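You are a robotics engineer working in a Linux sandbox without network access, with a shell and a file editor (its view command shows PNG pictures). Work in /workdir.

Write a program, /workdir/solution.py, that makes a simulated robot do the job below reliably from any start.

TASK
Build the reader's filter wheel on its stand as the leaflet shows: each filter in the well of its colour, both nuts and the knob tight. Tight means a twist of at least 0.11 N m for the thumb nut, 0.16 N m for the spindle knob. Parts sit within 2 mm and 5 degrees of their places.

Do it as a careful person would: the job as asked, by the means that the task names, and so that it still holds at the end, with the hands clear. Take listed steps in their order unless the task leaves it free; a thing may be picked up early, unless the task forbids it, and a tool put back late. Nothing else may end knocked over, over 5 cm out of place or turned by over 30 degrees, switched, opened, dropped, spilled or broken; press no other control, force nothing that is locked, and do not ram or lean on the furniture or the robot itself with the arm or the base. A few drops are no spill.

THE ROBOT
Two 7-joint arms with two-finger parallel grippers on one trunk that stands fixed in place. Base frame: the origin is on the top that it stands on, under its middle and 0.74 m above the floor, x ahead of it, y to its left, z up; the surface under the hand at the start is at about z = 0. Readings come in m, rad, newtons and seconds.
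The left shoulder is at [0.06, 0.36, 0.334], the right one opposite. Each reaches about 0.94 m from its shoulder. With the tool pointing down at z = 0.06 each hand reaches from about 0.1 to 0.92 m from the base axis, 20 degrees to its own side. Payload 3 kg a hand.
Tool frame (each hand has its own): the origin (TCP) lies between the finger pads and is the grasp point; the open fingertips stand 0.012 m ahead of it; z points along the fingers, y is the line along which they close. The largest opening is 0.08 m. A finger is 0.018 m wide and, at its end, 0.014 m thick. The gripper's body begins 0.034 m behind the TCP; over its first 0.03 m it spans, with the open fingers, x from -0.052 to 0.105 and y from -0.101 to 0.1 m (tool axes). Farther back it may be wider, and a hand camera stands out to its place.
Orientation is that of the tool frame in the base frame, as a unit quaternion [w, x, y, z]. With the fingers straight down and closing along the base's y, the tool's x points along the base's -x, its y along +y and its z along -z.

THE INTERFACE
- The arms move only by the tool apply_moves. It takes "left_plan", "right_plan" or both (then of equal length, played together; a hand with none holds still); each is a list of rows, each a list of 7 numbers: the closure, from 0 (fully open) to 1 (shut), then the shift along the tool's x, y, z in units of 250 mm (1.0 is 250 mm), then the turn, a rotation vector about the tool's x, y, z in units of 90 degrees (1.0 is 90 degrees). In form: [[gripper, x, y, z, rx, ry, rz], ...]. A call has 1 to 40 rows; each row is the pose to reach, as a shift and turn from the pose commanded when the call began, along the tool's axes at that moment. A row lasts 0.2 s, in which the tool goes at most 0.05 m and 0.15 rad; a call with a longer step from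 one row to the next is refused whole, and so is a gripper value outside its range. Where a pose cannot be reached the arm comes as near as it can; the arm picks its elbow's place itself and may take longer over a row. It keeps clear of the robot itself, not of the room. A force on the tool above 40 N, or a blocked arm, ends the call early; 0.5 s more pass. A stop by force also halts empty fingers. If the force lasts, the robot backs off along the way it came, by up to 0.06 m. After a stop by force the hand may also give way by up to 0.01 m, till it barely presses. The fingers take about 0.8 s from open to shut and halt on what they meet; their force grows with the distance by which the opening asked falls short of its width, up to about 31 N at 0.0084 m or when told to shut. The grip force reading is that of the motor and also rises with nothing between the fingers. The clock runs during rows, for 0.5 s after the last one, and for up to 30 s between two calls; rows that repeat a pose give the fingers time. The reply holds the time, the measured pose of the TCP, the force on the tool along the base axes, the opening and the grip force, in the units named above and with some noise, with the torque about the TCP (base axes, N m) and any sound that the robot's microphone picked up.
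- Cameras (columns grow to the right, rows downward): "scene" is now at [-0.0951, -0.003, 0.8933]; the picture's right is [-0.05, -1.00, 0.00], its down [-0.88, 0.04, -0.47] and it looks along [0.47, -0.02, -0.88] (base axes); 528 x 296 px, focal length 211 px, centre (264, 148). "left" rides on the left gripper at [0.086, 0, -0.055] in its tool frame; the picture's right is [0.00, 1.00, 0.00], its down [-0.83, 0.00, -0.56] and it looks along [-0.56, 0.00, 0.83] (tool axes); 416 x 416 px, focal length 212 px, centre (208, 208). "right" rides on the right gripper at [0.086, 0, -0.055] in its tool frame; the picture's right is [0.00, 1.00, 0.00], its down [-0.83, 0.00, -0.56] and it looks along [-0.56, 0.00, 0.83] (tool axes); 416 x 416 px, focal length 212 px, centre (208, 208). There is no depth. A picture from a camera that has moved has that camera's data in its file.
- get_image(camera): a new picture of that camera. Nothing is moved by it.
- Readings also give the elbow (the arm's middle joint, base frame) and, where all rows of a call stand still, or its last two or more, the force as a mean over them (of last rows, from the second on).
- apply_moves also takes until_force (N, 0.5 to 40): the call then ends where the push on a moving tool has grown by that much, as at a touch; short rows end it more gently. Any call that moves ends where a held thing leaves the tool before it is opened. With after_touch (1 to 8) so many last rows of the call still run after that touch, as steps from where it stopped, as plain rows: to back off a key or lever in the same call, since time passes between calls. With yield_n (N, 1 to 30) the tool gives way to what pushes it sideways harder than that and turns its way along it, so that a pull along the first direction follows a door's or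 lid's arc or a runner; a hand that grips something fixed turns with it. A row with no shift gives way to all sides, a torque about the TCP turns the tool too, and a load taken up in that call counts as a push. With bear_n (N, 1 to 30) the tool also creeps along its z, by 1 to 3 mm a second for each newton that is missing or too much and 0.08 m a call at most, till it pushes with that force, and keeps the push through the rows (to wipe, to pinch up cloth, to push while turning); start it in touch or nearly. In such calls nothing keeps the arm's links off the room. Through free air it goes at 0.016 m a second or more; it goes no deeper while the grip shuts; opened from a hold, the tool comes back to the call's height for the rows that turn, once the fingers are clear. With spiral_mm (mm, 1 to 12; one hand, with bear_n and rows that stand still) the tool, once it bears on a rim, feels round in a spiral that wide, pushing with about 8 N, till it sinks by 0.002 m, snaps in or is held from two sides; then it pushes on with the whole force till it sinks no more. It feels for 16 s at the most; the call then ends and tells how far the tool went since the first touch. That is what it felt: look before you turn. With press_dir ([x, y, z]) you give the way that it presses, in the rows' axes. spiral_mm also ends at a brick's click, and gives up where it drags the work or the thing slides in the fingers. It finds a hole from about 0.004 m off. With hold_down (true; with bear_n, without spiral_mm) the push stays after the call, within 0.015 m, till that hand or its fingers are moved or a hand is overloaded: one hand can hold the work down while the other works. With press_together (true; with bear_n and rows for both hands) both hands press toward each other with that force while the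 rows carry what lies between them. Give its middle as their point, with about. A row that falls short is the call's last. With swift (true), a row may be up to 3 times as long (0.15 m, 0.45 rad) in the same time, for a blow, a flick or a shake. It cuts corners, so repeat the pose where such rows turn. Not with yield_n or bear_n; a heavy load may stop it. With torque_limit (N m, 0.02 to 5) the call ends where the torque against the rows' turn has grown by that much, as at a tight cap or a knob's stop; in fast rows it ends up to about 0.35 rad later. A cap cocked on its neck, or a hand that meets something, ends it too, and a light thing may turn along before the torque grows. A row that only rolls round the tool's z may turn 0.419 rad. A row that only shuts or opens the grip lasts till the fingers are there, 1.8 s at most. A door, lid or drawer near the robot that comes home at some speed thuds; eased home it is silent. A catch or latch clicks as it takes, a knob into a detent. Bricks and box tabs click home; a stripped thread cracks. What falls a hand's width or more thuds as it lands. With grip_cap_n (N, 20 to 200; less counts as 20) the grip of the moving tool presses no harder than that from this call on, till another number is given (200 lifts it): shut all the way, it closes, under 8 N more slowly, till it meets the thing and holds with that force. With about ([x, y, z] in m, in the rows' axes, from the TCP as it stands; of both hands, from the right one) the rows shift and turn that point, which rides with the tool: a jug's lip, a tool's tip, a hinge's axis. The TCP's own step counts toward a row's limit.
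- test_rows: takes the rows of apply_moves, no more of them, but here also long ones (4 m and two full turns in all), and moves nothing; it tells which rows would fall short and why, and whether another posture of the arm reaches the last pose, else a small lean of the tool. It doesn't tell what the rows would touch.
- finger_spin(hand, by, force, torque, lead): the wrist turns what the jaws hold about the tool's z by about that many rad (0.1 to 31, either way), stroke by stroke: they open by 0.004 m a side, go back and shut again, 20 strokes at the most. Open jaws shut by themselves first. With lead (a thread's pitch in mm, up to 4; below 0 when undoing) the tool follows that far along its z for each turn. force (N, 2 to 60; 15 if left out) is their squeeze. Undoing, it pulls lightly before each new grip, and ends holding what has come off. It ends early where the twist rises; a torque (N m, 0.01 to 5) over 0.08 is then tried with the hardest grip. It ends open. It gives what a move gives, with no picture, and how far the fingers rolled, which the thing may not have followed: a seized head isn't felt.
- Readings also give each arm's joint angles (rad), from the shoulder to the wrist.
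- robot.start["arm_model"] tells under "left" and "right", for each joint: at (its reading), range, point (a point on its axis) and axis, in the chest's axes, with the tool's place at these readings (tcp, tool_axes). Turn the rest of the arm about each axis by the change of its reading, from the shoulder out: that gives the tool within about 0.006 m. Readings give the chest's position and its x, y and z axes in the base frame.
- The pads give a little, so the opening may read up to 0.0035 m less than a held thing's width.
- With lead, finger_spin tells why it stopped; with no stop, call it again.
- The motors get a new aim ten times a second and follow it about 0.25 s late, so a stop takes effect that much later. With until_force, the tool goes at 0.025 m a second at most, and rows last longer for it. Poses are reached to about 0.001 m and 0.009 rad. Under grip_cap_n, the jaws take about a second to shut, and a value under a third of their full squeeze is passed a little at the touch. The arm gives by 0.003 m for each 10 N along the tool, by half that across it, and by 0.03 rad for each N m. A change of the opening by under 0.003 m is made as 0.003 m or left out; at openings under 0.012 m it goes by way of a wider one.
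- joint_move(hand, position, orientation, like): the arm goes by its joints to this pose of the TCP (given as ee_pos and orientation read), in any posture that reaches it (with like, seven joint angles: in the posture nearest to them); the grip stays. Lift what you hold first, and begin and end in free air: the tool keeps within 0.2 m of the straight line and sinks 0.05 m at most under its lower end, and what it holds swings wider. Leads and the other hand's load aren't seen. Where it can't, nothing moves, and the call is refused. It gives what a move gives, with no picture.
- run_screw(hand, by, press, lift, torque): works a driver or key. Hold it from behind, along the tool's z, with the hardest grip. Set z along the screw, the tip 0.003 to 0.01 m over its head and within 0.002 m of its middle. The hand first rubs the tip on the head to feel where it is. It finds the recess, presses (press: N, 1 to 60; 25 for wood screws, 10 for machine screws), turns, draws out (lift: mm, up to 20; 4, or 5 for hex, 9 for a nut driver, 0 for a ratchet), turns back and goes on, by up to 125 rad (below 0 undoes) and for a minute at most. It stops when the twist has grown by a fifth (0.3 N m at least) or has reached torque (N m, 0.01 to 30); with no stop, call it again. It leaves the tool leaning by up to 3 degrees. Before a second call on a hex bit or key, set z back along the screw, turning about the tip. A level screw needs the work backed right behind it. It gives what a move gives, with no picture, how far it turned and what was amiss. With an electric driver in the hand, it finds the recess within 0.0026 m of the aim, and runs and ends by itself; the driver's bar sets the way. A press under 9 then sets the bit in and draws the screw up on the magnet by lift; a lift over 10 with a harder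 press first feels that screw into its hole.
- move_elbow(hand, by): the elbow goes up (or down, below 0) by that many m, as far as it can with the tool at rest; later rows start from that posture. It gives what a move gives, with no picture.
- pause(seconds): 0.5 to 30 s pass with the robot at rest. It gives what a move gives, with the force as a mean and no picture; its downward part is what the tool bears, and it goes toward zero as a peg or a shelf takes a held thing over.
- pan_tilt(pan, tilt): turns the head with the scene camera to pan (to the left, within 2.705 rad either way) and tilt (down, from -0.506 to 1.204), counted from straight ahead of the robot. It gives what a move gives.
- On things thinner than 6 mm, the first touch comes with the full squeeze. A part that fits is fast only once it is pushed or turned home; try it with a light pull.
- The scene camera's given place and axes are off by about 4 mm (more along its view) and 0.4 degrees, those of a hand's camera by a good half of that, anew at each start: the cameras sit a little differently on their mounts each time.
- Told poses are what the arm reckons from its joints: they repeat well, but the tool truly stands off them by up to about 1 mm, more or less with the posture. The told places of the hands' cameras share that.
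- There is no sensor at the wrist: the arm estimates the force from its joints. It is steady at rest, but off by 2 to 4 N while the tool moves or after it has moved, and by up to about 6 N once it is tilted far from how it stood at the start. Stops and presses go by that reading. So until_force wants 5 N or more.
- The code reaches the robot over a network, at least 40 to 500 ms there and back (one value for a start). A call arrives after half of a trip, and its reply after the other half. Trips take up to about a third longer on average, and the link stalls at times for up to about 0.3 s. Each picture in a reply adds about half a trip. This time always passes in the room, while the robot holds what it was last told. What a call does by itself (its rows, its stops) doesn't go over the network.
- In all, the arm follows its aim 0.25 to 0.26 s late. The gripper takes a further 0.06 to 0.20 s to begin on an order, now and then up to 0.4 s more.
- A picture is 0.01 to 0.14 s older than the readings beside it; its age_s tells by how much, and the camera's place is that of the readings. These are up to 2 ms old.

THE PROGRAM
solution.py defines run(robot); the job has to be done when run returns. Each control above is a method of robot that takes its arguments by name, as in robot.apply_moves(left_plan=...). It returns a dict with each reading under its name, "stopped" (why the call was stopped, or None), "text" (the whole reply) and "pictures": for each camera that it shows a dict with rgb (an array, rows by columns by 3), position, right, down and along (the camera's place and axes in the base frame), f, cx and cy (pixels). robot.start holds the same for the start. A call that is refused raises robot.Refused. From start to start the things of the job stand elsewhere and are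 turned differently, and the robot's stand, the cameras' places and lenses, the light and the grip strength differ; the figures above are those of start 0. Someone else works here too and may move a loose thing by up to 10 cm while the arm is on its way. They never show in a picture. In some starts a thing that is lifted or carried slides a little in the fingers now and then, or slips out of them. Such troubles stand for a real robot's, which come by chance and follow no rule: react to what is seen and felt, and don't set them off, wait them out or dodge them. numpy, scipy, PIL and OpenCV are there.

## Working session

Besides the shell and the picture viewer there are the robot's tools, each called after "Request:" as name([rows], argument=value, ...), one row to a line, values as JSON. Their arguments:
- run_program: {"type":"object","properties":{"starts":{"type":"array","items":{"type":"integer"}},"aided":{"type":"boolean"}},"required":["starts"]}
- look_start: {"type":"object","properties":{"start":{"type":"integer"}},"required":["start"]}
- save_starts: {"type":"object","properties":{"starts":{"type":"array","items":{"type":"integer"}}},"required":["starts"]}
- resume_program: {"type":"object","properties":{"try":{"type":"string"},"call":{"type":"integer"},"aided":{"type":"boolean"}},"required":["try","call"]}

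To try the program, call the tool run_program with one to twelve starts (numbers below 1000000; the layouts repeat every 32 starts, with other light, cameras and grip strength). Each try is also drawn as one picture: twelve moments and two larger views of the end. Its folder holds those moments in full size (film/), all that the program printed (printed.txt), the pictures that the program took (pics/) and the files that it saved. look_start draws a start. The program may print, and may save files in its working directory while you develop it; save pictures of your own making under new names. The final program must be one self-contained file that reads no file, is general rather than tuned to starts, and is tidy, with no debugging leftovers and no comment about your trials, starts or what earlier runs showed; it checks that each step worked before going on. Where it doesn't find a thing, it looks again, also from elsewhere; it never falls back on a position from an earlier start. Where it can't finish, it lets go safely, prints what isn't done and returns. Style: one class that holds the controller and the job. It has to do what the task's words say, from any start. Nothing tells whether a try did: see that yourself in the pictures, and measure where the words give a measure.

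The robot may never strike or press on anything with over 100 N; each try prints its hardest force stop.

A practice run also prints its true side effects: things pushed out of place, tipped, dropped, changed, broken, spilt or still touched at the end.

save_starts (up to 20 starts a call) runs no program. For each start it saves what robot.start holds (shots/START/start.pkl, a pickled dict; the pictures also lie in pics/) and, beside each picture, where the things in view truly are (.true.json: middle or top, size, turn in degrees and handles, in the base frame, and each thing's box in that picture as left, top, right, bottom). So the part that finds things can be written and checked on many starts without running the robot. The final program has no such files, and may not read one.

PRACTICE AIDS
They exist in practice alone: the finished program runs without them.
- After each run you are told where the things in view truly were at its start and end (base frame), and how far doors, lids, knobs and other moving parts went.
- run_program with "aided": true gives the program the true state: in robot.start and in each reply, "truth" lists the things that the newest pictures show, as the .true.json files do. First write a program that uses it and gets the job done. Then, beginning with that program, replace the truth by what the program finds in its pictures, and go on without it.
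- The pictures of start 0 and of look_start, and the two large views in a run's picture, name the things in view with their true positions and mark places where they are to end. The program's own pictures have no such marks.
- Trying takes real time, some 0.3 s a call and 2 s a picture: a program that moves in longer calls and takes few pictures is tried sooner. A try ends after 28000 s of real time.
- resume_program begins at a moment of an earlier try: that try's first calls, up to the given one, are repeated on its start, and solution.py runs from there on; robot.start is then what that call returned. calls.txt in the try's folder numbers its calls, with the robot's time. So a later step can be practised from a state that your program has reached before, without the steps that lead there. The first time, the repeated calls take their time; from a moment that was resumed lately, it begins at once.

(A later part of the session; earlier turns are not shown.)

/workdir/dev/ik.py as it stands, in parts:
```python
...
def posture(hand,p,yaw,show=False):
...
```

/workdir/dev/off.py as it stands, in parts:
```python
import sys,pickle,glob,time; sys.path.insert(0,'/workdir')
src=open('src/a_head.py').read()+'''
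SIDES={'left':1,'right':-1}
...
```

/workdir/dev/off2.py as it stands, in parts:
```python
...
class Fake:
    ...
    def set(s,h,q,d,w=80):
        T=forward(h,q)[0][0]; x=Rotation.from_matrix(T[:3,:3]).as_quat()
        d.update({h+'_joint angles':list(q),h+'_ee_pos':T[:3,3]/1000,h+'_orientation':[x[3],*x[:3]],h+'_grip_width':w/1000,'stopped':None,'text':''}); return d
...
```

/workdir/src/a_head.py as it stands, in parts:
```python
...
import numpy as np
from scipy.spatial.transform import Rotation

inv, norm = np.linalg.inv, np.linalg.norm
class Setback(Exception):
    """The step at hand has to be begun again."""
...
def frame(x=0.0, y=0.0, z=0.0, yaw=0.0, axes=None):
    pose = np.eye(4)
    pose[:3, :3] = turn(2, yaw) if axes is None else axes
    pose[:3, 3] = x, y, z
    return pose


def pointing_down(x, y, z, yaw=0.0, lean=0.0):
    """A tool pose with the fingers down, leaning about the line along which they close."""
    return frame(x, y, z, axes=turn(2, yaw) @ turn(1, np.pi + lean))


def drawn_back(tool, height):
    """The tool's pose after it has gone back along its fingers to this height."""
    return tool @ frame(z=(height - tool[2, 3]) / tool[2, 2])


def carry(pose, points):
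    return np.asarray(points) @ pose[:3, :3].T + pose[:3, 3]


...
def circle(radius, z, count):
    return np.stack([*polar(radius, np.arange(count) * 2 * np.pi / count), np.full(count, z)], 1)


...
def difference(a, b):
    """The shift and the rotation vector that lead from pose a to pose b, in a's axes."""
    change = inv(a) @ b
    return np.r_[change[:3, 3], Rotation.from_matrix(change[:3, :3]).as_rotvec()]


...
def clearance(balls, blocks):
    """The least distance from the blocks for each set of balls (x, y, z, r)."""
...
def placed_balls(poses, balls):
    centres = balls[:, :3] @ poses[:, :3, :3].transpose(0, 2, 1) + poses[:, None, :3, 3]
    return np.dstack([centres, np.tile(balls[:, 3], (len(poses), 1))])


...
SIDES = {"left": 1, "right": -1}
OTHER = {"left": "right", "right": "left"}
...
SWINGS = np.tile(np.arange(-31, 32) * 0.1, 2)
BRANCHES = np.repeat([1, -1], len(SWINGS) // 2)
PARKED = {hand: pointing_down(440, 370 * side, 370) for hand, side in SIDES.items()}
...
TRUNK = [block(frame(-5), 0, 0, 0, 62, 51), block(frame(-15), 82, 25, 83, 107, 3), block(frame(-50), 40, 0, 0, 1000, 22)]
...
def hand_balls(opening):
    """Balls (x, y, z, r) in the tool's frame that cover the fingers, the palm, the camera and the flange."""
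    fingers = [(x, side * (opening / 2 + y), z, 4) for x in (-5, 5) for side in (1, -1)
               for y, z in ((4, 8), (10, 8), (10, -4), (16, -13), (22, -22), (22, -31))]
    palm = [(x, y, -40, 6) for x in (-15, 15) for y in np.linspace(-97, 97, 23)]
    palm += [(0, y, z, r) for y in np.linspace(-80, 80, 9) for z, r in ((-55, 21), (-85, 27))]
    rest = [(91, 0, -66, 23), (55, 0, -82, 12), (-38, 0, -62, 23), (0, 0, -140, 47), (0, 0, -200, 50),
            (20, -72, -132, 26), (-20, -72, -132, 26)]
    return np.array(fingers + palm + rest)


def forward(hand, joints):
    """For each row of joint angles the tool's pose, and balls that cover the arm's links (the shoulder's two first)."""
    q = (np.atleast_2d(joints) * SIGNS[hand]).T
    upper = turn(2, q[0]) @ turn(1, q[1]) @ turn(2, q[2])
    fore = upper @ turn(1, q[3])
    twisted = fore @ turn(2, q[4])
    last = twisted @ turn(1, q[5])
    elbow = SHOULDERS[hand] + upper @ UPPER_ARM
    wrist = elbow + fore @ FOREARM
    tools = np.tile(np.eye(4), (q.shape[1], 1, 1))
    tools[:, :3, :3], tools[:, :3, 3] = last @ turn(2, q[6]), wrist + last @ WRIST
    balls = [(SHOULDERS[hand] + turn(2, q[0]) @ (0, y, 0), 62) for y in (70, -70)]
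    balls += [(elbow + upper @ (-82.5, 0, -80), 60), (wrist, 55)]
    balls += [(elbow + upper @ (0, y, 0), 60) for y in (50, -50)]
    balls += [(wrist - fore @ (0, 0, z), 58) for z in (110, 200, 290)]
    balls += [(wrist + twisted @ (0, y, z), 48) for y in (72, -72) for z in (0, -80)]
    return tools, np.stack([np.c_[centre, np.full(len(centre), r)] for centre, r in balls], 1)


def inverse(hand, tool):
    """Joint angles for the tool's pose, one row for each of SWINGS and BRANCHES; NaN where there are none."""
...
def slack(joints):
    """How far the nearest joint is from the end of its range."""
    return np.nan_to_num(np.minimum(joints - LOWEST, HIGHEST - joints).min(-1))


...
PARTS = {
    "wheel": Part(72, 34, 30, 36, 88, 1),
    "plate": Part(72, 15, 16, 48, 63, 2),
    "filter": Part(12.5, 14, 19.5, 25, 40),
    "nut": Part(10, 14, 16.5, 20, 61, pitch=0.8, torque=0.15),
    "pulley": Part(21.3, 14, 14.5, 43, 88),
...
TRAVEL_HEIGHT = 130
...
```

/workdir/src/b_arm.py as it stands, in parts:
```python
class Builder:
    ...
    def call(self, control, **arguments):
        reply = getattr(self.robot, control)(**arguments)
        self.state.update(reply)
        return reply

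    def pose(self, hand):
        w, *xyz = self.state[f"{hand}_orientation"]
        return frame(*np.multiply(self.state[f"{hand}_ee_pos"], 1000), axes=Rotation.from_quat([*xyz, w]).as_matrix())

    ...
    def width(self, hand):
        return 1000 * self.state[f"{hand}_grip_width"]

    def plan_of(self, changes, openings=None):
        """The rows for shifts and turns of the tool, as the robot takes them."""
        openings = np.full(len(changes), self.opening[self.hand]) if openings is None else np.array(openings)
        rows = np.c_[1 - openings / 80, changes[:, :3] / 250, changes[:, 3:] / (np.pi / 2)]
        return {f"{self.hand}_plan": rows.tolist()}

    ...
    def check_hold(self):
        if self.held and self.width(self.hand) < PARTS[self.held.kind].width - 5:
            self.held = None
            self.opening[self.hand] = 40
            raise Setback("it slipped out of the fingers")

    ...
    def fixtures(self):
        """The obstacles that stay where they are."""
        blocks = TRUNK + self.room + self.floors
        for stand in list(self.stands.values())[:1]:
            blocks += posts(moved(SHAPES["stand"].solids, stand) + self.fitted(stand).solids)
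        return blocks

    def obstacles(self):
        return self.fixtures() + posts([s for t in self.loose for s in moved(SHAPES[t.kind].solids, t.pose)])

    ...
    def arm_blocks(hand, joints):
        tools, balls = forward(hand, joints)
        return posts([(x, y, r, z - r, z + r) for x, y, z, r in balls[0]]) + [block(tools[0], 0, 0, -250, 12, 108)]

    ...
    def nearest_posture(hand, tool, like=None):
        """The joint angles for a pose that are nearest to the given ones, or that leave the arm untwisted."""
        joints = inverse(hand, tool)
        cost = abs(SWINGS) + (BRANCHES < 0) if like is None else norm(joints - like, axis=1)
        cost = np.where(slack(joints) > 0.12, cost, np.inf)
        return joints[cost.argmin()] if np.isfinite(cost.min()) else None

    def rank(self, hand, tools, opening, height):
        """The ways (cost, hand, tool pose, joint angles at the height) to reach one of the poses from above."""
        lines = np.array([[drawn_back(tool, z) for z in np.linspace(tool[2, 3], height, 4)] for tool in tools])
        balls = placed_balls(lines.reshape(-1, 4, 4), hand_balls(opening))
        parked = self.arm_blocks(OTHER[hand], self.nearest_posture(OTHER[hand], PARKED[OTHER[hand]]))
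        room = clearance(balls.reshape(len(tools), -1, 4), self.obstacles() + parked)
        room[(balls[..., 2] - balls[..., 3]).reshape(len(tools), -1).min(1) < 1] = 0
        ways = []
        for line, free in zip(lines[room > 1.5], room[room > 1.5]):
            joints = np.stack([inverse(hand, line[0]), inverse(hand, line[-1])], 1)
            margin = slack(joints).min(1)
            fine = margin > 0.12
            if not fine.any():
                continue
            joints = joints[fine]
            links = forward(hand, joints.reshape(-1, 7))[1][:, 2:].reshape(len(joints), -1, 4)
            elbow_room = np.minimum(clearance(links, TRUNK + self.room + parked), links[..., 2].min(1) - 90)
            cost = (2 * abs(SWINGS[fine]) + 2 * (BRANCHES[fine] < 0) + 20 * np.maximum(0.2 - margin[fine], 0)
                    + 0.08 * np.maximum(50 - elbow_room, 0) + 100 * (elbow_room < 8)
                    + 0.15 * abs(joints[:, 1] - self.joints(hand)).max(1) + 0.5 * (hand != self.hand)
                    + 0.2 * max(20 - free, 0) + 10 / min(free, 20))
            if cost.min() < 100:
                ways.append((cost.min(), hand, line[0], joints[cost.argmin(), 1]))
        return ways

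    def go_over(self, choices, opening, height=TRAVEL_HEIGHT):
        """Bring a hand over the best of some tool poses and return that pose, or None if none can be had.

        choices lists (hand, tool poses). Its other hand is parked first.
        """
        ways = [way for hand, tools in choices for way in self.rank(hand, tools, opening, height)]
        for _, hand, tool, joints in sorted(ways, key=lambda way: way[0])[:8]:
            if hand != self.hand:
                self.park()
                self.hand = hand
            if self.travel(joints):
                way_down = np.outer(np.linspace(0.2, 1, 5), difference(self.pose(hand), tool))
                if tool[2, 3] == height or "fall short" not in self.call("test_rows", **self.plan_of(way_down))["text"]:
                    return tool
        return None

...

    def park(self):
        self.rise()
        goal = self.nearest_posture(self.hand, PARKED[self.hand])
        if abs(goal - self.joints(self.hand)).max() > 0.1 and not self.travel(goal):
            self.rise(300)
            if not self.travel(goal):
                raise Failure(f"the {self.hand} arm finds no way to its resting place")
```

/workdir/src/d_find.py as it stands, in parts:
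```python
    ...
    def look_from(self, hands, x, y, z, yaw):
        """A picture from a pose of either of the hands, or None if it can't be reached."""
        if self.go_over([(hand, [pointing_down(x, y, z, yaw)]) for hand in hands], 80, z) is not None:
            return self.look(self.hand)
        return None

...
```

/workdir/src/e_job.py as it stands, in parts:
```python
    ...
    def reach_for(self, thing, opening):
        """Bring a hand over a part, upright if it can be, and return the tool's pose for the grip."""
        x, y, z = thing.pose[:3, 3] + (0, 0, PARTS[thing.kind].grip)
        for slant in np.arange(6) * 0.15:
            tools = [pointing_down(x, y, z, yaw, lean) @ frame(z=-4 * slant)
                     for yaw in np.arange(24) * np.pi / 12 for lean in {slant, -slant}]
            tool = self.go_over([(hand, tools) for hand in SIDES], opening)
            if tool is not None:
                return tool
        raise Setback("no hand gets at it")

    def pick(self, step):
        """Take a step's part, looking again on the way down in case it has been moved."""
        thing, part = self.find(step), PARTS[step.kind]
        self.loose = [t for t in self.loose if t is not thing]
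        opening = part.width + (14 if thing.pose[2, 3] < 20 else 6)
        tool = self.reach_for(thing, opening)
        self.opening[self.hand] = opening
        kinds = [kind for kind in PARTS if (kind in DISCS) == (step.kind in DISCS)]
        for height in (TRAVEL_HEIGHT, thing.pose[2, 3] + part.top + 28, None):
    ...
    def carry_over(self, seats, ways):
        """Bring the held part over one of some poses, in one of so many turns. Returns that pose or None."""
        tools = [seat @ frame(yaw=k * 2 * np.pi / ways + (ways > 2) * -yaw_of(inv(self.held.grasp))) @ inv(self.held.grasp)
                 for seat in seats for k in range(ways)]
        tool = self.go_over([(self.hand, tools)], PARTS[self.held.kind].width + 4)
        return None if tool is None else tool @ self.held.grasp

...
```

```bash
cd /workdir; python3 - <<'E'
s=open('src/a_head.py').read()
a=s.index("    rest = [(91, 0"); b=s.index("def forward")
s=s[:a]+'''    camera = [(x, side * 7, z, r) for side in (1, -1)
              for x, z, r in ((90, -66, 16), (55, -82, 6), (-40, -56, 13), (-40, -72, 13))]
    flange = [(0, 0, -140, 47), (0, 0, -200, 50), (20, -72, -132, 26), (-20, -72, -132, 26)]
    return np.array(fingers + palm + camera + flange)


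'''+s[b:]
s=s.replace("from scipy.spatial.transform","from scipy.sparse.csgraph import dijkstra\nfrom scipy.spatial.transform")
open('src/a_head.py','w').write(s)

s=open('src/e_job.py').read()
a=s.index("        x, y, z = thing.pose[:3, 3] + (0, 0, PARTS"); b=s.index("    def pick(")
s=s[:a]+'''        part, (x, y, z) = PARTS[thing.kind], thing.pose[:3, 3]
        yaws = np.arange(24) * np.pi / 12
        upright = [pointing_down(x, y, z + part.grip, yaw) for yaw in yaws]
        leaning = [drawn_back(pointing_down(x, y, z + part.top - 7, yaw, lean), z + max(part.top - 4, 18.5))
                   for yaw in yaws for lean in (-0.5, -0.35, -0.2, 0.2, 0.35, 0.5, 0.65, 0.8)]
        for tools, dearest in ((upright, 3.5), (upright + leaning, 99)):
            tool = self.go_over(SIDES, tools, opening, dearest=dearest)
            if tool is not None:
                return tool
        raise Setback("no hand gets at it")

'''+s[b:]
s=s.replace("self.go_over([(self.hand, tools)], PARTS","self.go_over([self.hand], tools, PARTS")
open('src/e_job.py','w').write(s)

s=open('src/d_find.py').read()
s=s.replace("self.go_over([(hand, [pointing_down(x, y, z, yaw)]) for hand in hands], 80, z)","self.go_over(hands, [pointing_down(x, y, z, yaw)], 80, z)")
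open('src/d_find.py','w').write(s)

s=open('src/b_arm.py').read()
a=s.index("    def rank("); b=s.index("    def park(")
s=s[:a]+'''    def rank(self, hand, tools, opening, height):
        """The ways (cost, hand, tool pose, joint angles at the height) to reach one of the poses from above."""
        lines = np.array([[drawn_back(tool, z) for z in np.linspace(tool[2, 3], height, 5)] for tool in tools])
        balls = placed_balls(lines.reshape(-1, 4, 4), hand_balls(opening)).reshape(len(tools), -1, 4)
        parked = self.arm_blocks(OTHER[hand], self.nearest_posture(OTHER[hand], PARKED[OTHER[hand]]))
        room = clearance(balls, self.obstacles() + parked) * ((balls[..., 2] - balls[..., 3]).min(1) > 1)
        ways = []
        for line, free in zip(lines[room > 1.5], room[room > 1.5]):
            joints = np.stack([inverse(hand, line[0]), inverse(hand, line[-1])], 1)
            margin = slack(joints).min(1)
            fine = margin > 0.12
            if not fine.any():
                continue
            joints = joints[fine]
            links = forward(hand, joints.reshape(-1, 7))[1][:, 2:].reshape(len(joints), -1, 4)
            elbow_room = np.minimum(clearance(links, TRUNK + self.room + parked), links[..., 2].min(1) - 80)
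            lean = np.hypot(*line[0][:2, 2])
            cost = (2 * abs(SWINGS[fine]) + 3 * (BRANCHES[fine] < 0) + 20 * np.maximum(0.2 - margin[fine], 0)
                    + 0.06 * np.maximum(50 - elbow_room, 0) + 100 * (elbow_room < 8)
                    + 0.15 * abs(joints[:, 1] - self.joints(hand)).max(1) + 0.5 * (hand != self.hand)
                    + 0.1 * max(20 - free, 0) + 15 / min(free, 20) + 1.5 * (lean > 0.05) + 2 * lean)
            ways += [(cost[k], hand, line[0], joints[k, 1]) for k in cost.argsort()[:9:4]]
        return ways

    def go_over(self, hands, tools, opening, height=TRAVEL_HEIGHT, dearest=99):
        """Bring one of the hands over the best of some tool poses. Returns that pose, or None if none can be had."""
        ways = [way for hand in hands for way in self.rank(hand, tools, opening, height) if way[0] < dearest]
        ways.sort(key=lambda way: way[0])
        for _, hand, tool, joints in ways[:3] + ways[3:63:6]:
            if hand != self.hand:
                self.park()
                self.hand = hand
            if self.travel(joints):
                way_down = np.outer(np.linspace(0.2, 1, 5), difference(self.pose(hand), tool))
                if tool[2, 3] == height or "fall short" not in self.call("test_rows", **self.plan_of(way_down))["text"]:
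                    return tool
        return None

    def sweep(self, joints):
        """For some postures of the arm at work: the tool's places, and how far it and its load are from all else."""
        hand = self.hand
        tools, links = forward(hand, joints)
        balls = hand_balls(self.width(hand))
        if self.held:
            rim = np.vstack([circle(PARTS[self.held.kind].radius * k - 8, 8, 16) for k in (1, 0.6)])
            balls = np.vstack([balls, np.c_[carry(self.held.grasp, rim), np.full(len(rim), 8)]])
        balls = np.hstack([links[:, 2:], placed_balls(tools, balls)])
        free = clearance(balls, self.fixtures() + self.arm_blocks(OTHER[hand], self.joints(OTHER[hand])))
        return tools[:, :3, 3], np.minimum(free, (balls[..., 2] - balls[..., 3]).min(1) - 35)

    def is_clear(self, start, end):
        """Whether the robot may take the direct way from one posture to the other, and touches nothing on it."""
        places, free = self.sweep(np.linspace(start, end, 8 + int(10 * abs(end - start).max())))
        stray = norm(places[:, None] - np.linspace(places[0], places[-1], 20), axis=2).min(1)
        return (free.min() > min(20, 0.8 * free[0] - 1, 0.8 * free[-1] - 1) and stray.max() < 180
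                and places[:, 2].min() > min(places[0, 2], places[-1, 2]) - 35)

    def route(self, goal):
        """The postures through which the arm gets to the goal; empty if no way is found."""
        hand, start = self.hand, self.joints(self.hand)
        if self.is_clear(start, goal):
            return [goal]
        stops = []
        for joints in (start, goal):
            tool = forward(hand, joints)[0][0]
            for shift in ((0, 0, 110), (90, 0, 0), (90, 0, 110), (0, 90 * SIDES[hand], 60), (-60, 0, 200)):
                stops.append(self.nearest_posture(hand, frame(*shift) @ tool, joints))
        dice = np.random.default_rng(0)
        stops = np.vstack([*(joints for joints in stops if joints is not None),
                           np.linspace(start, goal, 150) + dice.normal(0, 0.3, (150, 7))])
        places, free = self.sweep(stops)
        nodes = np.vstack([start, goal, stops[(slack(stops) > 0.12) & (free > 25) & (places[:, 2] < 450)][:45]])
        costs = abs(nodes[:, None] - nodes).max(2) + 1
        known = set()
        while True:
            onward = dijkstra(costs, indices=1, return_predecessors=True)[1]
            if onward[0] < 0 or len(known) > 200:
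                return []
            path = [0]
            while path[-1] != 1:
                path.append(onward[path[-1]])
            for a, b in zip(path, path[1:]):
                if (a, b) not in known:
                    known.add((a, b))
                    if not self.is_clear(nodes[a], nodes[b]):
                        costs[a, b] = costs[b, a] = np.inf
                        break
            else:
                return list(nodes[path[1:]])

    def travel(self, goal):
        """Go by the joints to a posture. Tells whether there was a way."""
        route = self.route(goal)
        for joints in route:
            tool = forward(self.hand, joints)[0][0]
            *xyz, w = Rotation.from_matrix(tool[:3, :3]).as_quat().tolist()
            try:
                reply = self.call("joint_move", hand=self.hand, position=(tool[:3, 3] / 1000).tolist(),
                                  orientation=[w, *xyz], like=joints.tolist())
            except self.robot.Refused:
                return False
            self.check_hold()
            if reply["stopped"]:
                raise Setback(reply["stopped"])
        return bool(route)

'''+s[b:]
open('src/b_arm.py','w').write(s)
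E
python3 dev/u2.py 0 1 2 3 4 5 6 7 8 9 10 11 12 13 14 15
```

```text
start 0 [330. -55.]
   red filter [ 244. -454.] right yaw -0.52 lean 0.65 cl 32.4 [-0.95  0.06  0.45  2.59 -0.01  1.15  0.04] moves 2 0 NOSEAT
   yellow filter [ 199. -339.] left yaw -2.09 lean 0.35 cl 21.4 [ 0.66  0.71  0.68  1.89 -0.32  0.46 -0.66] moves 2 0 NOSEAT
    16.3 s 36 moves rrrrllllrrrlllllrrrrllllllllllllrrrr
start 1 [330. -55.]
   teal filter [ 213. -293.] left yaw 3.14 lean 0.00 cl 28.4 [ 0.53  0.96  1.01  1.67 -0.92  1.06 -1.3 ] moves 2 2 rel -15 cl 2.5
   violet filter [ 349. -429.] left yaw 2.36 lean 0.65 cl 18.9 [ 0.35  1.5   1.41  1.66 -2.16  1.22 -1.76] moves 2 0 NOSEAT
   white filter [ 410. -334.] left yaw 2.36 lean 0.50 cl 23.3 [ 0.12  1.35  1.34  1.78 -1.89  1.1  -1.89] moves 1 0 NOSEAT
   yellow filter [ 225. -367.] left yaw 0.52 lean 0.65 cl 10.3 [ 0.4   1.09  0.94  1.5  -0.2   0.85  1.65] moves 2 0 NOSEAT
    13.0 s 33 moves rrrrlllllllllllllllllllllllrrrrrr
start 2 [330.  45.]
   wheel [154. 204.] right yaw 1.31 lean 0.35 cl 48.8 [-0.03  1.21  1.42  2.36 -1.75  1.03  1.1 ] moves 2 3 rel 60 cl 5.0
   red filter [ 320. -333.] left yaw 2.09 lean 0.50 cl 28.5 [ 0.05  1.5   1.44  1.96 -2.    1.16 -2.06] moves 3 0 NOSEAT
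   green filter [ 132. -208.] left yaw 1.83 lean 0.35 cl 39.2 [-0.01  1.28  1.44  2.38 -1.79  1.11 -1.99] moves 2 0 NOSEAT
   thumb nut 2 [ 167. -257.] left yaw -1.83 lean 0.35 cl 37.9 [-0.03  1.51  1.46  2.17 -1.7   1.11  0.33] moves 3 3 rel 30 cl 10.2
    16.4 s 42 moves rrrrrrrrrrrrrrllllllllllllllrrrlllllllllll
start 3 [330.  45.]
   wheel [137. 195.] right yaw 1.31 lean 0.35 cl 53.8 [-0.04  1.29  1.45  2.4  -1.8   1.12  1.13] moves 2 3 rel 30 cl 5.0
   white filter [ 394. -317.] left yaw 2.62 lean 0.50 cl 28.5 [ 0.18  1.38  1.4   1.8  -1.94  1.31 -1.6 ] moves 2 0 NOSEAT
   red filter [147.  19.] left yaw 3.14 lean 0.00 cl 24.0 [ 1.68 -0.15 -0.39  2.88 -0.14  0.4  -1.72] moves 2 1 rel 15 cl 2.5
   thumb nut 2 [ 116. -103.] left yaw 2.62 lean 0.00 cl 38.9 [-0.02  0.97  1.43  2.41 -1.23  1.05 -1.41] moves 3 2 rel 0 cl 9.8
   drive pulley [ 214. -335.] left yaw -2.09 lean 0.35 cl 26.6 [ 0.72  0.67  0.59  1.89 -0.17  0.46 -0.79] moves 1 1 rel 45 cl 9.0
    19.8 s 39 moves rrrrrrrrrrlllllllllllllllllrrrlllllllrr
start 4 [330. -55.]
   white filter [ 395. -311.] right yaw -0.00 lean 0.00 cl 31.3 [ 1.32 -0.59 -1.41  2.84 -1.02  0.69  0.85] moves 1 1 rel 15 cl 2.5
   red filter [ 328. -482.] right yaw -0.52 lean 0.35 cl 58.6 [ 0.35 -0.05 -0.81  2.68 -0.01  0.85  0.08] moves 1 0 NOSEAT
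   retaining plate [382. 345.] right yaw 0.79 lean 0.50 cl 123.7 [ 0.17  1.36  1.35  1.78 -1.9   1.13  1.29] moves 3 2 rel -47 cl 6.7
   thumb nut 1 [ 283. -406.] left yaw -1.57 lean 0.35 cl 20.8 [ 0.85  0.82  0.47  1.6  -0.41  0.49 -0.1 ] moves 3 1 rel -30 cl 10.2
   drive pulley [ 180. -274.] left yaw -1.57 lean 0.50 cl 26.5 [-0.04  1.22  1.32  2.25 -1.82  0.77  0.79] moves 2 3 rel -45 cl 9.0
   spindle knob [ 188. -408.] left yaw 0.52 lean 0.65 cl 19.2 [ 0.53  1.14  0.93  1.39 -0.22  0.85  1.72] moves 2 2 rel -15 cl 13.0
    18.8 s 40 moves rrrrrrrrrrrrrrrrrllllrrrrrllllllllllllll
start 5 [230.  95.]
   wheel [315. 283.] right yaw 1.31 lean 0.35 cl 37.1 [-0.02  1.47  1.44  1.95 -1.74  1.13  0.68] moves 2 3 rel 0 cl 5.0
   violet filter [ 102. -131.] left yaw 2.88 lean 0.00 cl 32.7 [ 0.07  1.06  1.42  2.32 -1.27  1.13 -1.12] moves 3 0 NOSEAT
   red filter [  16. -122.] left yaw -0.26 lean 0.80 cl 21.2 [ 0.26  0.85  1.04  2.01 -0.05  1.11  1.06] moves 2 0 NOSEAT
   orange filter [ 105. -234.] left yaw -1.31 lean 0.35 cl 17.9 [ 0.13  1.19  1.4   2.3  -1.73  1.04  1.2 ] moves 2 0 NOSEAT
   retaining plate [223. 555.] left yaw -0.00 lean 0.65 cl 23.0 [ 0.97  0.45 -1.4   2.59  0.14  1.07 -0.65] moves 2 2 rel 82 cl 6.7
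   thumb nut 2 [84. 23.] left yaw -0.00 lean 0.65 cl 2.5 [-0.58  0.76  1.43  2.65 -0.31  0.83  1.24] moves 2 0 NOSEAT
   drive pulley [ 365. -235.] left yaw -0.52 lean 0.35 cl 27.8 [-0.02  1.38  1.45  2.   -1.8   1.35  1.51] moves 1 3 rel -15 cl 9.0
    23.9 s 46 moves rrrrrrrrrrrrrllllrrrllllllllllllllllllllllllll
start 6 [280.  -5.]
   wheel [143. 202.] right yaw 1.05 lean 0.20 cl 21.9 [ 0.08  1.37  1.49  2.23 -1.65  1.32  1.29] moves 2 2 rel -86 cl 5.0
   teal filter [ 357. -343.] left yaw 2.36 lean 0.50 cl 26.4 [ 0.16  1.42  1.41  1.83 -1.96  1.21 -1.82] moves 3 0 NOSEAT
   red filter [ 309. -429.] right yaw -0.26 lean 0.50 cl 63.0 [-0.05  0.02 -0.21  2.61  0.    1.01 -0.01] moves 2 0 NOSEAT
   orange filter [ 94. -60.] right yaw 0.26 lean 0.65 cl 20.4 [-0.49  0.62  1.4   2.59 -0.21  0.97  0.94] moves 2 0 NOSEAT
   green filter [ 219. -358.] left yaw -2.09 lean 0.35 cl 11.6 [ 0.67  0.77  0.67  1.78 -0.33  0.52 -0.68] moves 2 0 NOSEAT
   thumb nut 2 [  74. -239.] left yaw -1.83 lean 0.50 cl 23.6 [ 0.25  0.69  1.04  2.36 -1.6   0.24  0.78] moves 2 2 rel -90 cl 10.2
   drive pulley [ 375. -244.] left yaw -1.31 lean 0.35 cl 27.3 [-0.18  1.46  1.44  2.01 -1.72  1.11  0.57] moves 2 2 rel -75 cl 9.0
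    16.2 s 40 moves rrrrrlllllllllllrrrrrrrlllllllllllllllrr
start 7 [330.  45.]
   red filter [ 376. -317.] right yaw -0.26 lean 0.20 cl 24.0 [ 0.8  -0.14 -0.74  2.78 -0.05  0.65  0.37] moves 1 0 NOSEAT
   yellow filter [  77. -110.] left yaw 3.14 lean 0.50 cl 22.1 [ 0.01  0.67  1.2   2.38 -0.24  0.71 -1.75] moves 2 0 NOSEAT
   thumb nut 2 [ 127. -229.] left yaw 1.83 lean 0.35 cl 26.6 [ 0.07  1.17  1.4   2.31 -1.72  1.02 -1.98] moves 2 3 rel 45 cl 10.2
    13.9 s 35 moves rrrrrrrrrrrrrlllllllllllllllllrrrrr
start 8 [330.  45.]
   wheel [227. 296.] right yaw 1.57 lean 0.50 cl 29.2 [-0.02  1.35  1.35  2.11 -1.79  0.84  0.63] moves 2 3 rel -44 cl 5.0
   violet filter [ 587. -223.] right yaw 1.31 lean 0.50 cl 36.4 [ 1.38  1.15 -1.46  2.33  1.73  1.52 -2.27] moves 2 0 NOSEAT
   yellow filter [ 401. -301.] right yaw 0.26 lean 0.00 cl 29.8 [ 0.17 -0.15  0.    2.9   0.    0.4  -0.09] moves 1 1 rel -60 cl 2.5
   green filter [ 245. -346.] left yaw 1.57 lean 0.50 cl 20.8 [ 0.03  1.56  1.44  1.97 -1.85  1.   -2.62] moves 3 0 NOSEAT
   retaining plate [580. 398.] left yaw -2.09 lean 0.00 cl 42.5 [-0.07  0.26  0.    2.33 -0.    0.56 -2.17] moves 4 2 rel 80 cl 4.7
   thumb nut 2 [ 106. -201.] left yaw -1.83 lean 0.35 cl 58.4 [-0.07  1.26  1.4   2.39 -1.66  0.93  0.53] moves 2 3 rel -90 cl 10.2
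    18.1 s 40 moves rrrrrrrrrrrrrrrrrrrrrlllllllllllllllllll
start 9 [330. -55.]
   yellow filter [ 135. -254.] left yaw -1.57 lean 0.35 cl 26.8 [ 0.04  1.38  1.43  2.23 -1.75  1.08  0.77] moves 2 0 NOSEAT
   green filter [ 235. -511.] right yaw -0.26 lean 0.65 cl 41.4 [ 0.72  0.24 -1.2   2.55  0.06  1.14 -0.32] moves 3 0 NOSEAT
   thumb nut 2 [ 209. -311.] left yaw -2.62 lean 0.35 cl 23.2 [ 0.6   0.77  0.72  1.76 -0.19  0.72 -1.33] moves 2 2 rel 15 cl 10.2
    16.1 s 36 moves rrrrrrrrrrrrllllllllrrlllrrrllllllrr
start 11 [330.  45.]
   wheel [356. 250.] right yaw 1.31 lean 0.35 cl 38.9 [-0.14  1.48  1.45  2.   -1.74  1.13  0.6 ] moves 2 3 rel 75 cl 5.0
   blue filter [ 311. -374.] left yaw 2.36 lean 0.50 cl 21.5 [ 0.31  1.33  1.34  1.75 -1.88  1.17 -1.74] moves 3 0 NOSEAT
   red filter [126.  35.] right yaw 2.62 lean 0.35 cl 22.1 [-0.53  0.45  1.56  2.8  -0.28  0.36 -1.32] moves 2 0 NOSEAT
   orange filter [114. -67.] left yaw 3.14 lean 0.00 cl 17.0 [-0.09  0.65  1.43  2.55 -1.01  0.78 -1.  ] moves 4 2 rel 45 cl 2.5
   yellow filter [ 131. -189.] left yaw -1.31 lean 0.35 cl 52.5 [-0.07  1.35  1.47  2.44 -1.83  1.18  1.14] moves 3 0 NOSEAT
   thumb nut 2 [ 269. -325.] left yaw 1.83 lean 0.50 cl 28.4 [ 0.01  1.49  1.43  2.04 -1.94  1.05 -2.28] moves 2 3 rel 45 cl 10.2
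   drive pulley [ 568. -198.] right yaw 1.05 lean 0.50 cl 27.5 [ 1.61  1.03 -1.47  2.5   1.81  1.27 -2.03] moves 3 2 rel 30 cl 9.0
   spindle knob [ 410. -356.] right yaw 1.83 lean 0.00 cl 75.0 [ 0.01 -0.14 -0.    2.88  0.    0.4  -1.82] moves 1 1 rel 0 cl 11.6
    22.0 s 48 moves rrrrrrrrllllrrrrrrrrlllllllllrrrllllllllllrrrrrr
start 12 [330.  45.]
   violet filter [ 406. -337.] right yaw 2.36 lean 0.00 cl 58.3 [ 0.07 -0.15 -0.    2.9   0.    0.4  -2.29] moves 1 1 rel 60 cl 2.5
   red filter [192.  35.] left yaw -2.36 lean 0.00 cl 23.4 [ 1.18 -0.14  0.    2.88  0.    0.4  -1.17] moves 1 1 rel 45 cl 2.5
   yellow filter [ 134. -233.] left yaw -1.83 lean 0.20 cl 42.3 [ 0.08  1.49  1.5   2.14 -1.62  1.28  0.4 ] moves 2 0 NOSEAT
   none thumb nut 2
    17.1 s 33 moves rrrrrrrrrrrllllllllllrrrlllllllrr
start 13 [330. -55.]
   white filter [ 401. -310.] right yaw 0.52 lean 0.00 cl 23.2 [ 0.15 -0.16 -0.    2.9   0.    0.4  -0.38] moves 1 1 rel -60 cl 2.5
   retaining plate [378. 369.] left yaw -0.26 lean 0.20 cl 65.1 [-0.57 -0.12  0.6   2.78  0.03  0.66 -0.27] moves 1 1 rel -66 cl 7.1
   drive pulley [ 239. -505.] right yaw -0.26 lean 0.65 cl 47.4 [ 0.71  0.22 -1.17  2.55  0.06  1.14 -0.3 ] moves 2 1 rel 45 cl 9.1
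    17.1 s 32 moves rrrrrrrrrrrrrrrrllllllllllllrrrr
start 14 [330.  45.]
   retaining plate [317. 438.] right yaw 1.57 lean 0.50 cl 86.1 [ 0.9   0.83  0.37  1.6  -0.16  0.29 -0.34] moves 1 1 rel 7 cl 6.7
   thumb nut 2 [ 215. -335.] left yaw -2.09 lean 0.35 cl 26.6 [ 0.72  0.68  0.59  1.89 -0.17  0.46 -0.79] moves 2 1 rel 45 cl 10.2
   drive pulley [ 80. -50.] left yaw -0.79 lean 0.80 cl 14.0 [ 0.67  0.72  0.65  1.76 -0.02  1.49  0.57] moves 2 2 rel -45 cl 9.2
    17.7 s 42 moves rrrrrrrrrrrrlllllrrrrrrrrrrrrrrrrlllllllrr
start 15 [330. -55.]
   none red filter
   none orange filter
   none yellow filter
   none green filter
   none thumb nut 2
   drive pulley [ 127. -196.] left yaw 1.83 lean 0.20 cl 41.3 [ 0.05  1.31  1.47  2.28 -1.62  1.22 -2.09] moves 3 3 rel 0 cl 9.0
    11.7 s 27 moves rrrrrrrrrrrrllllrrrllllllrr
```

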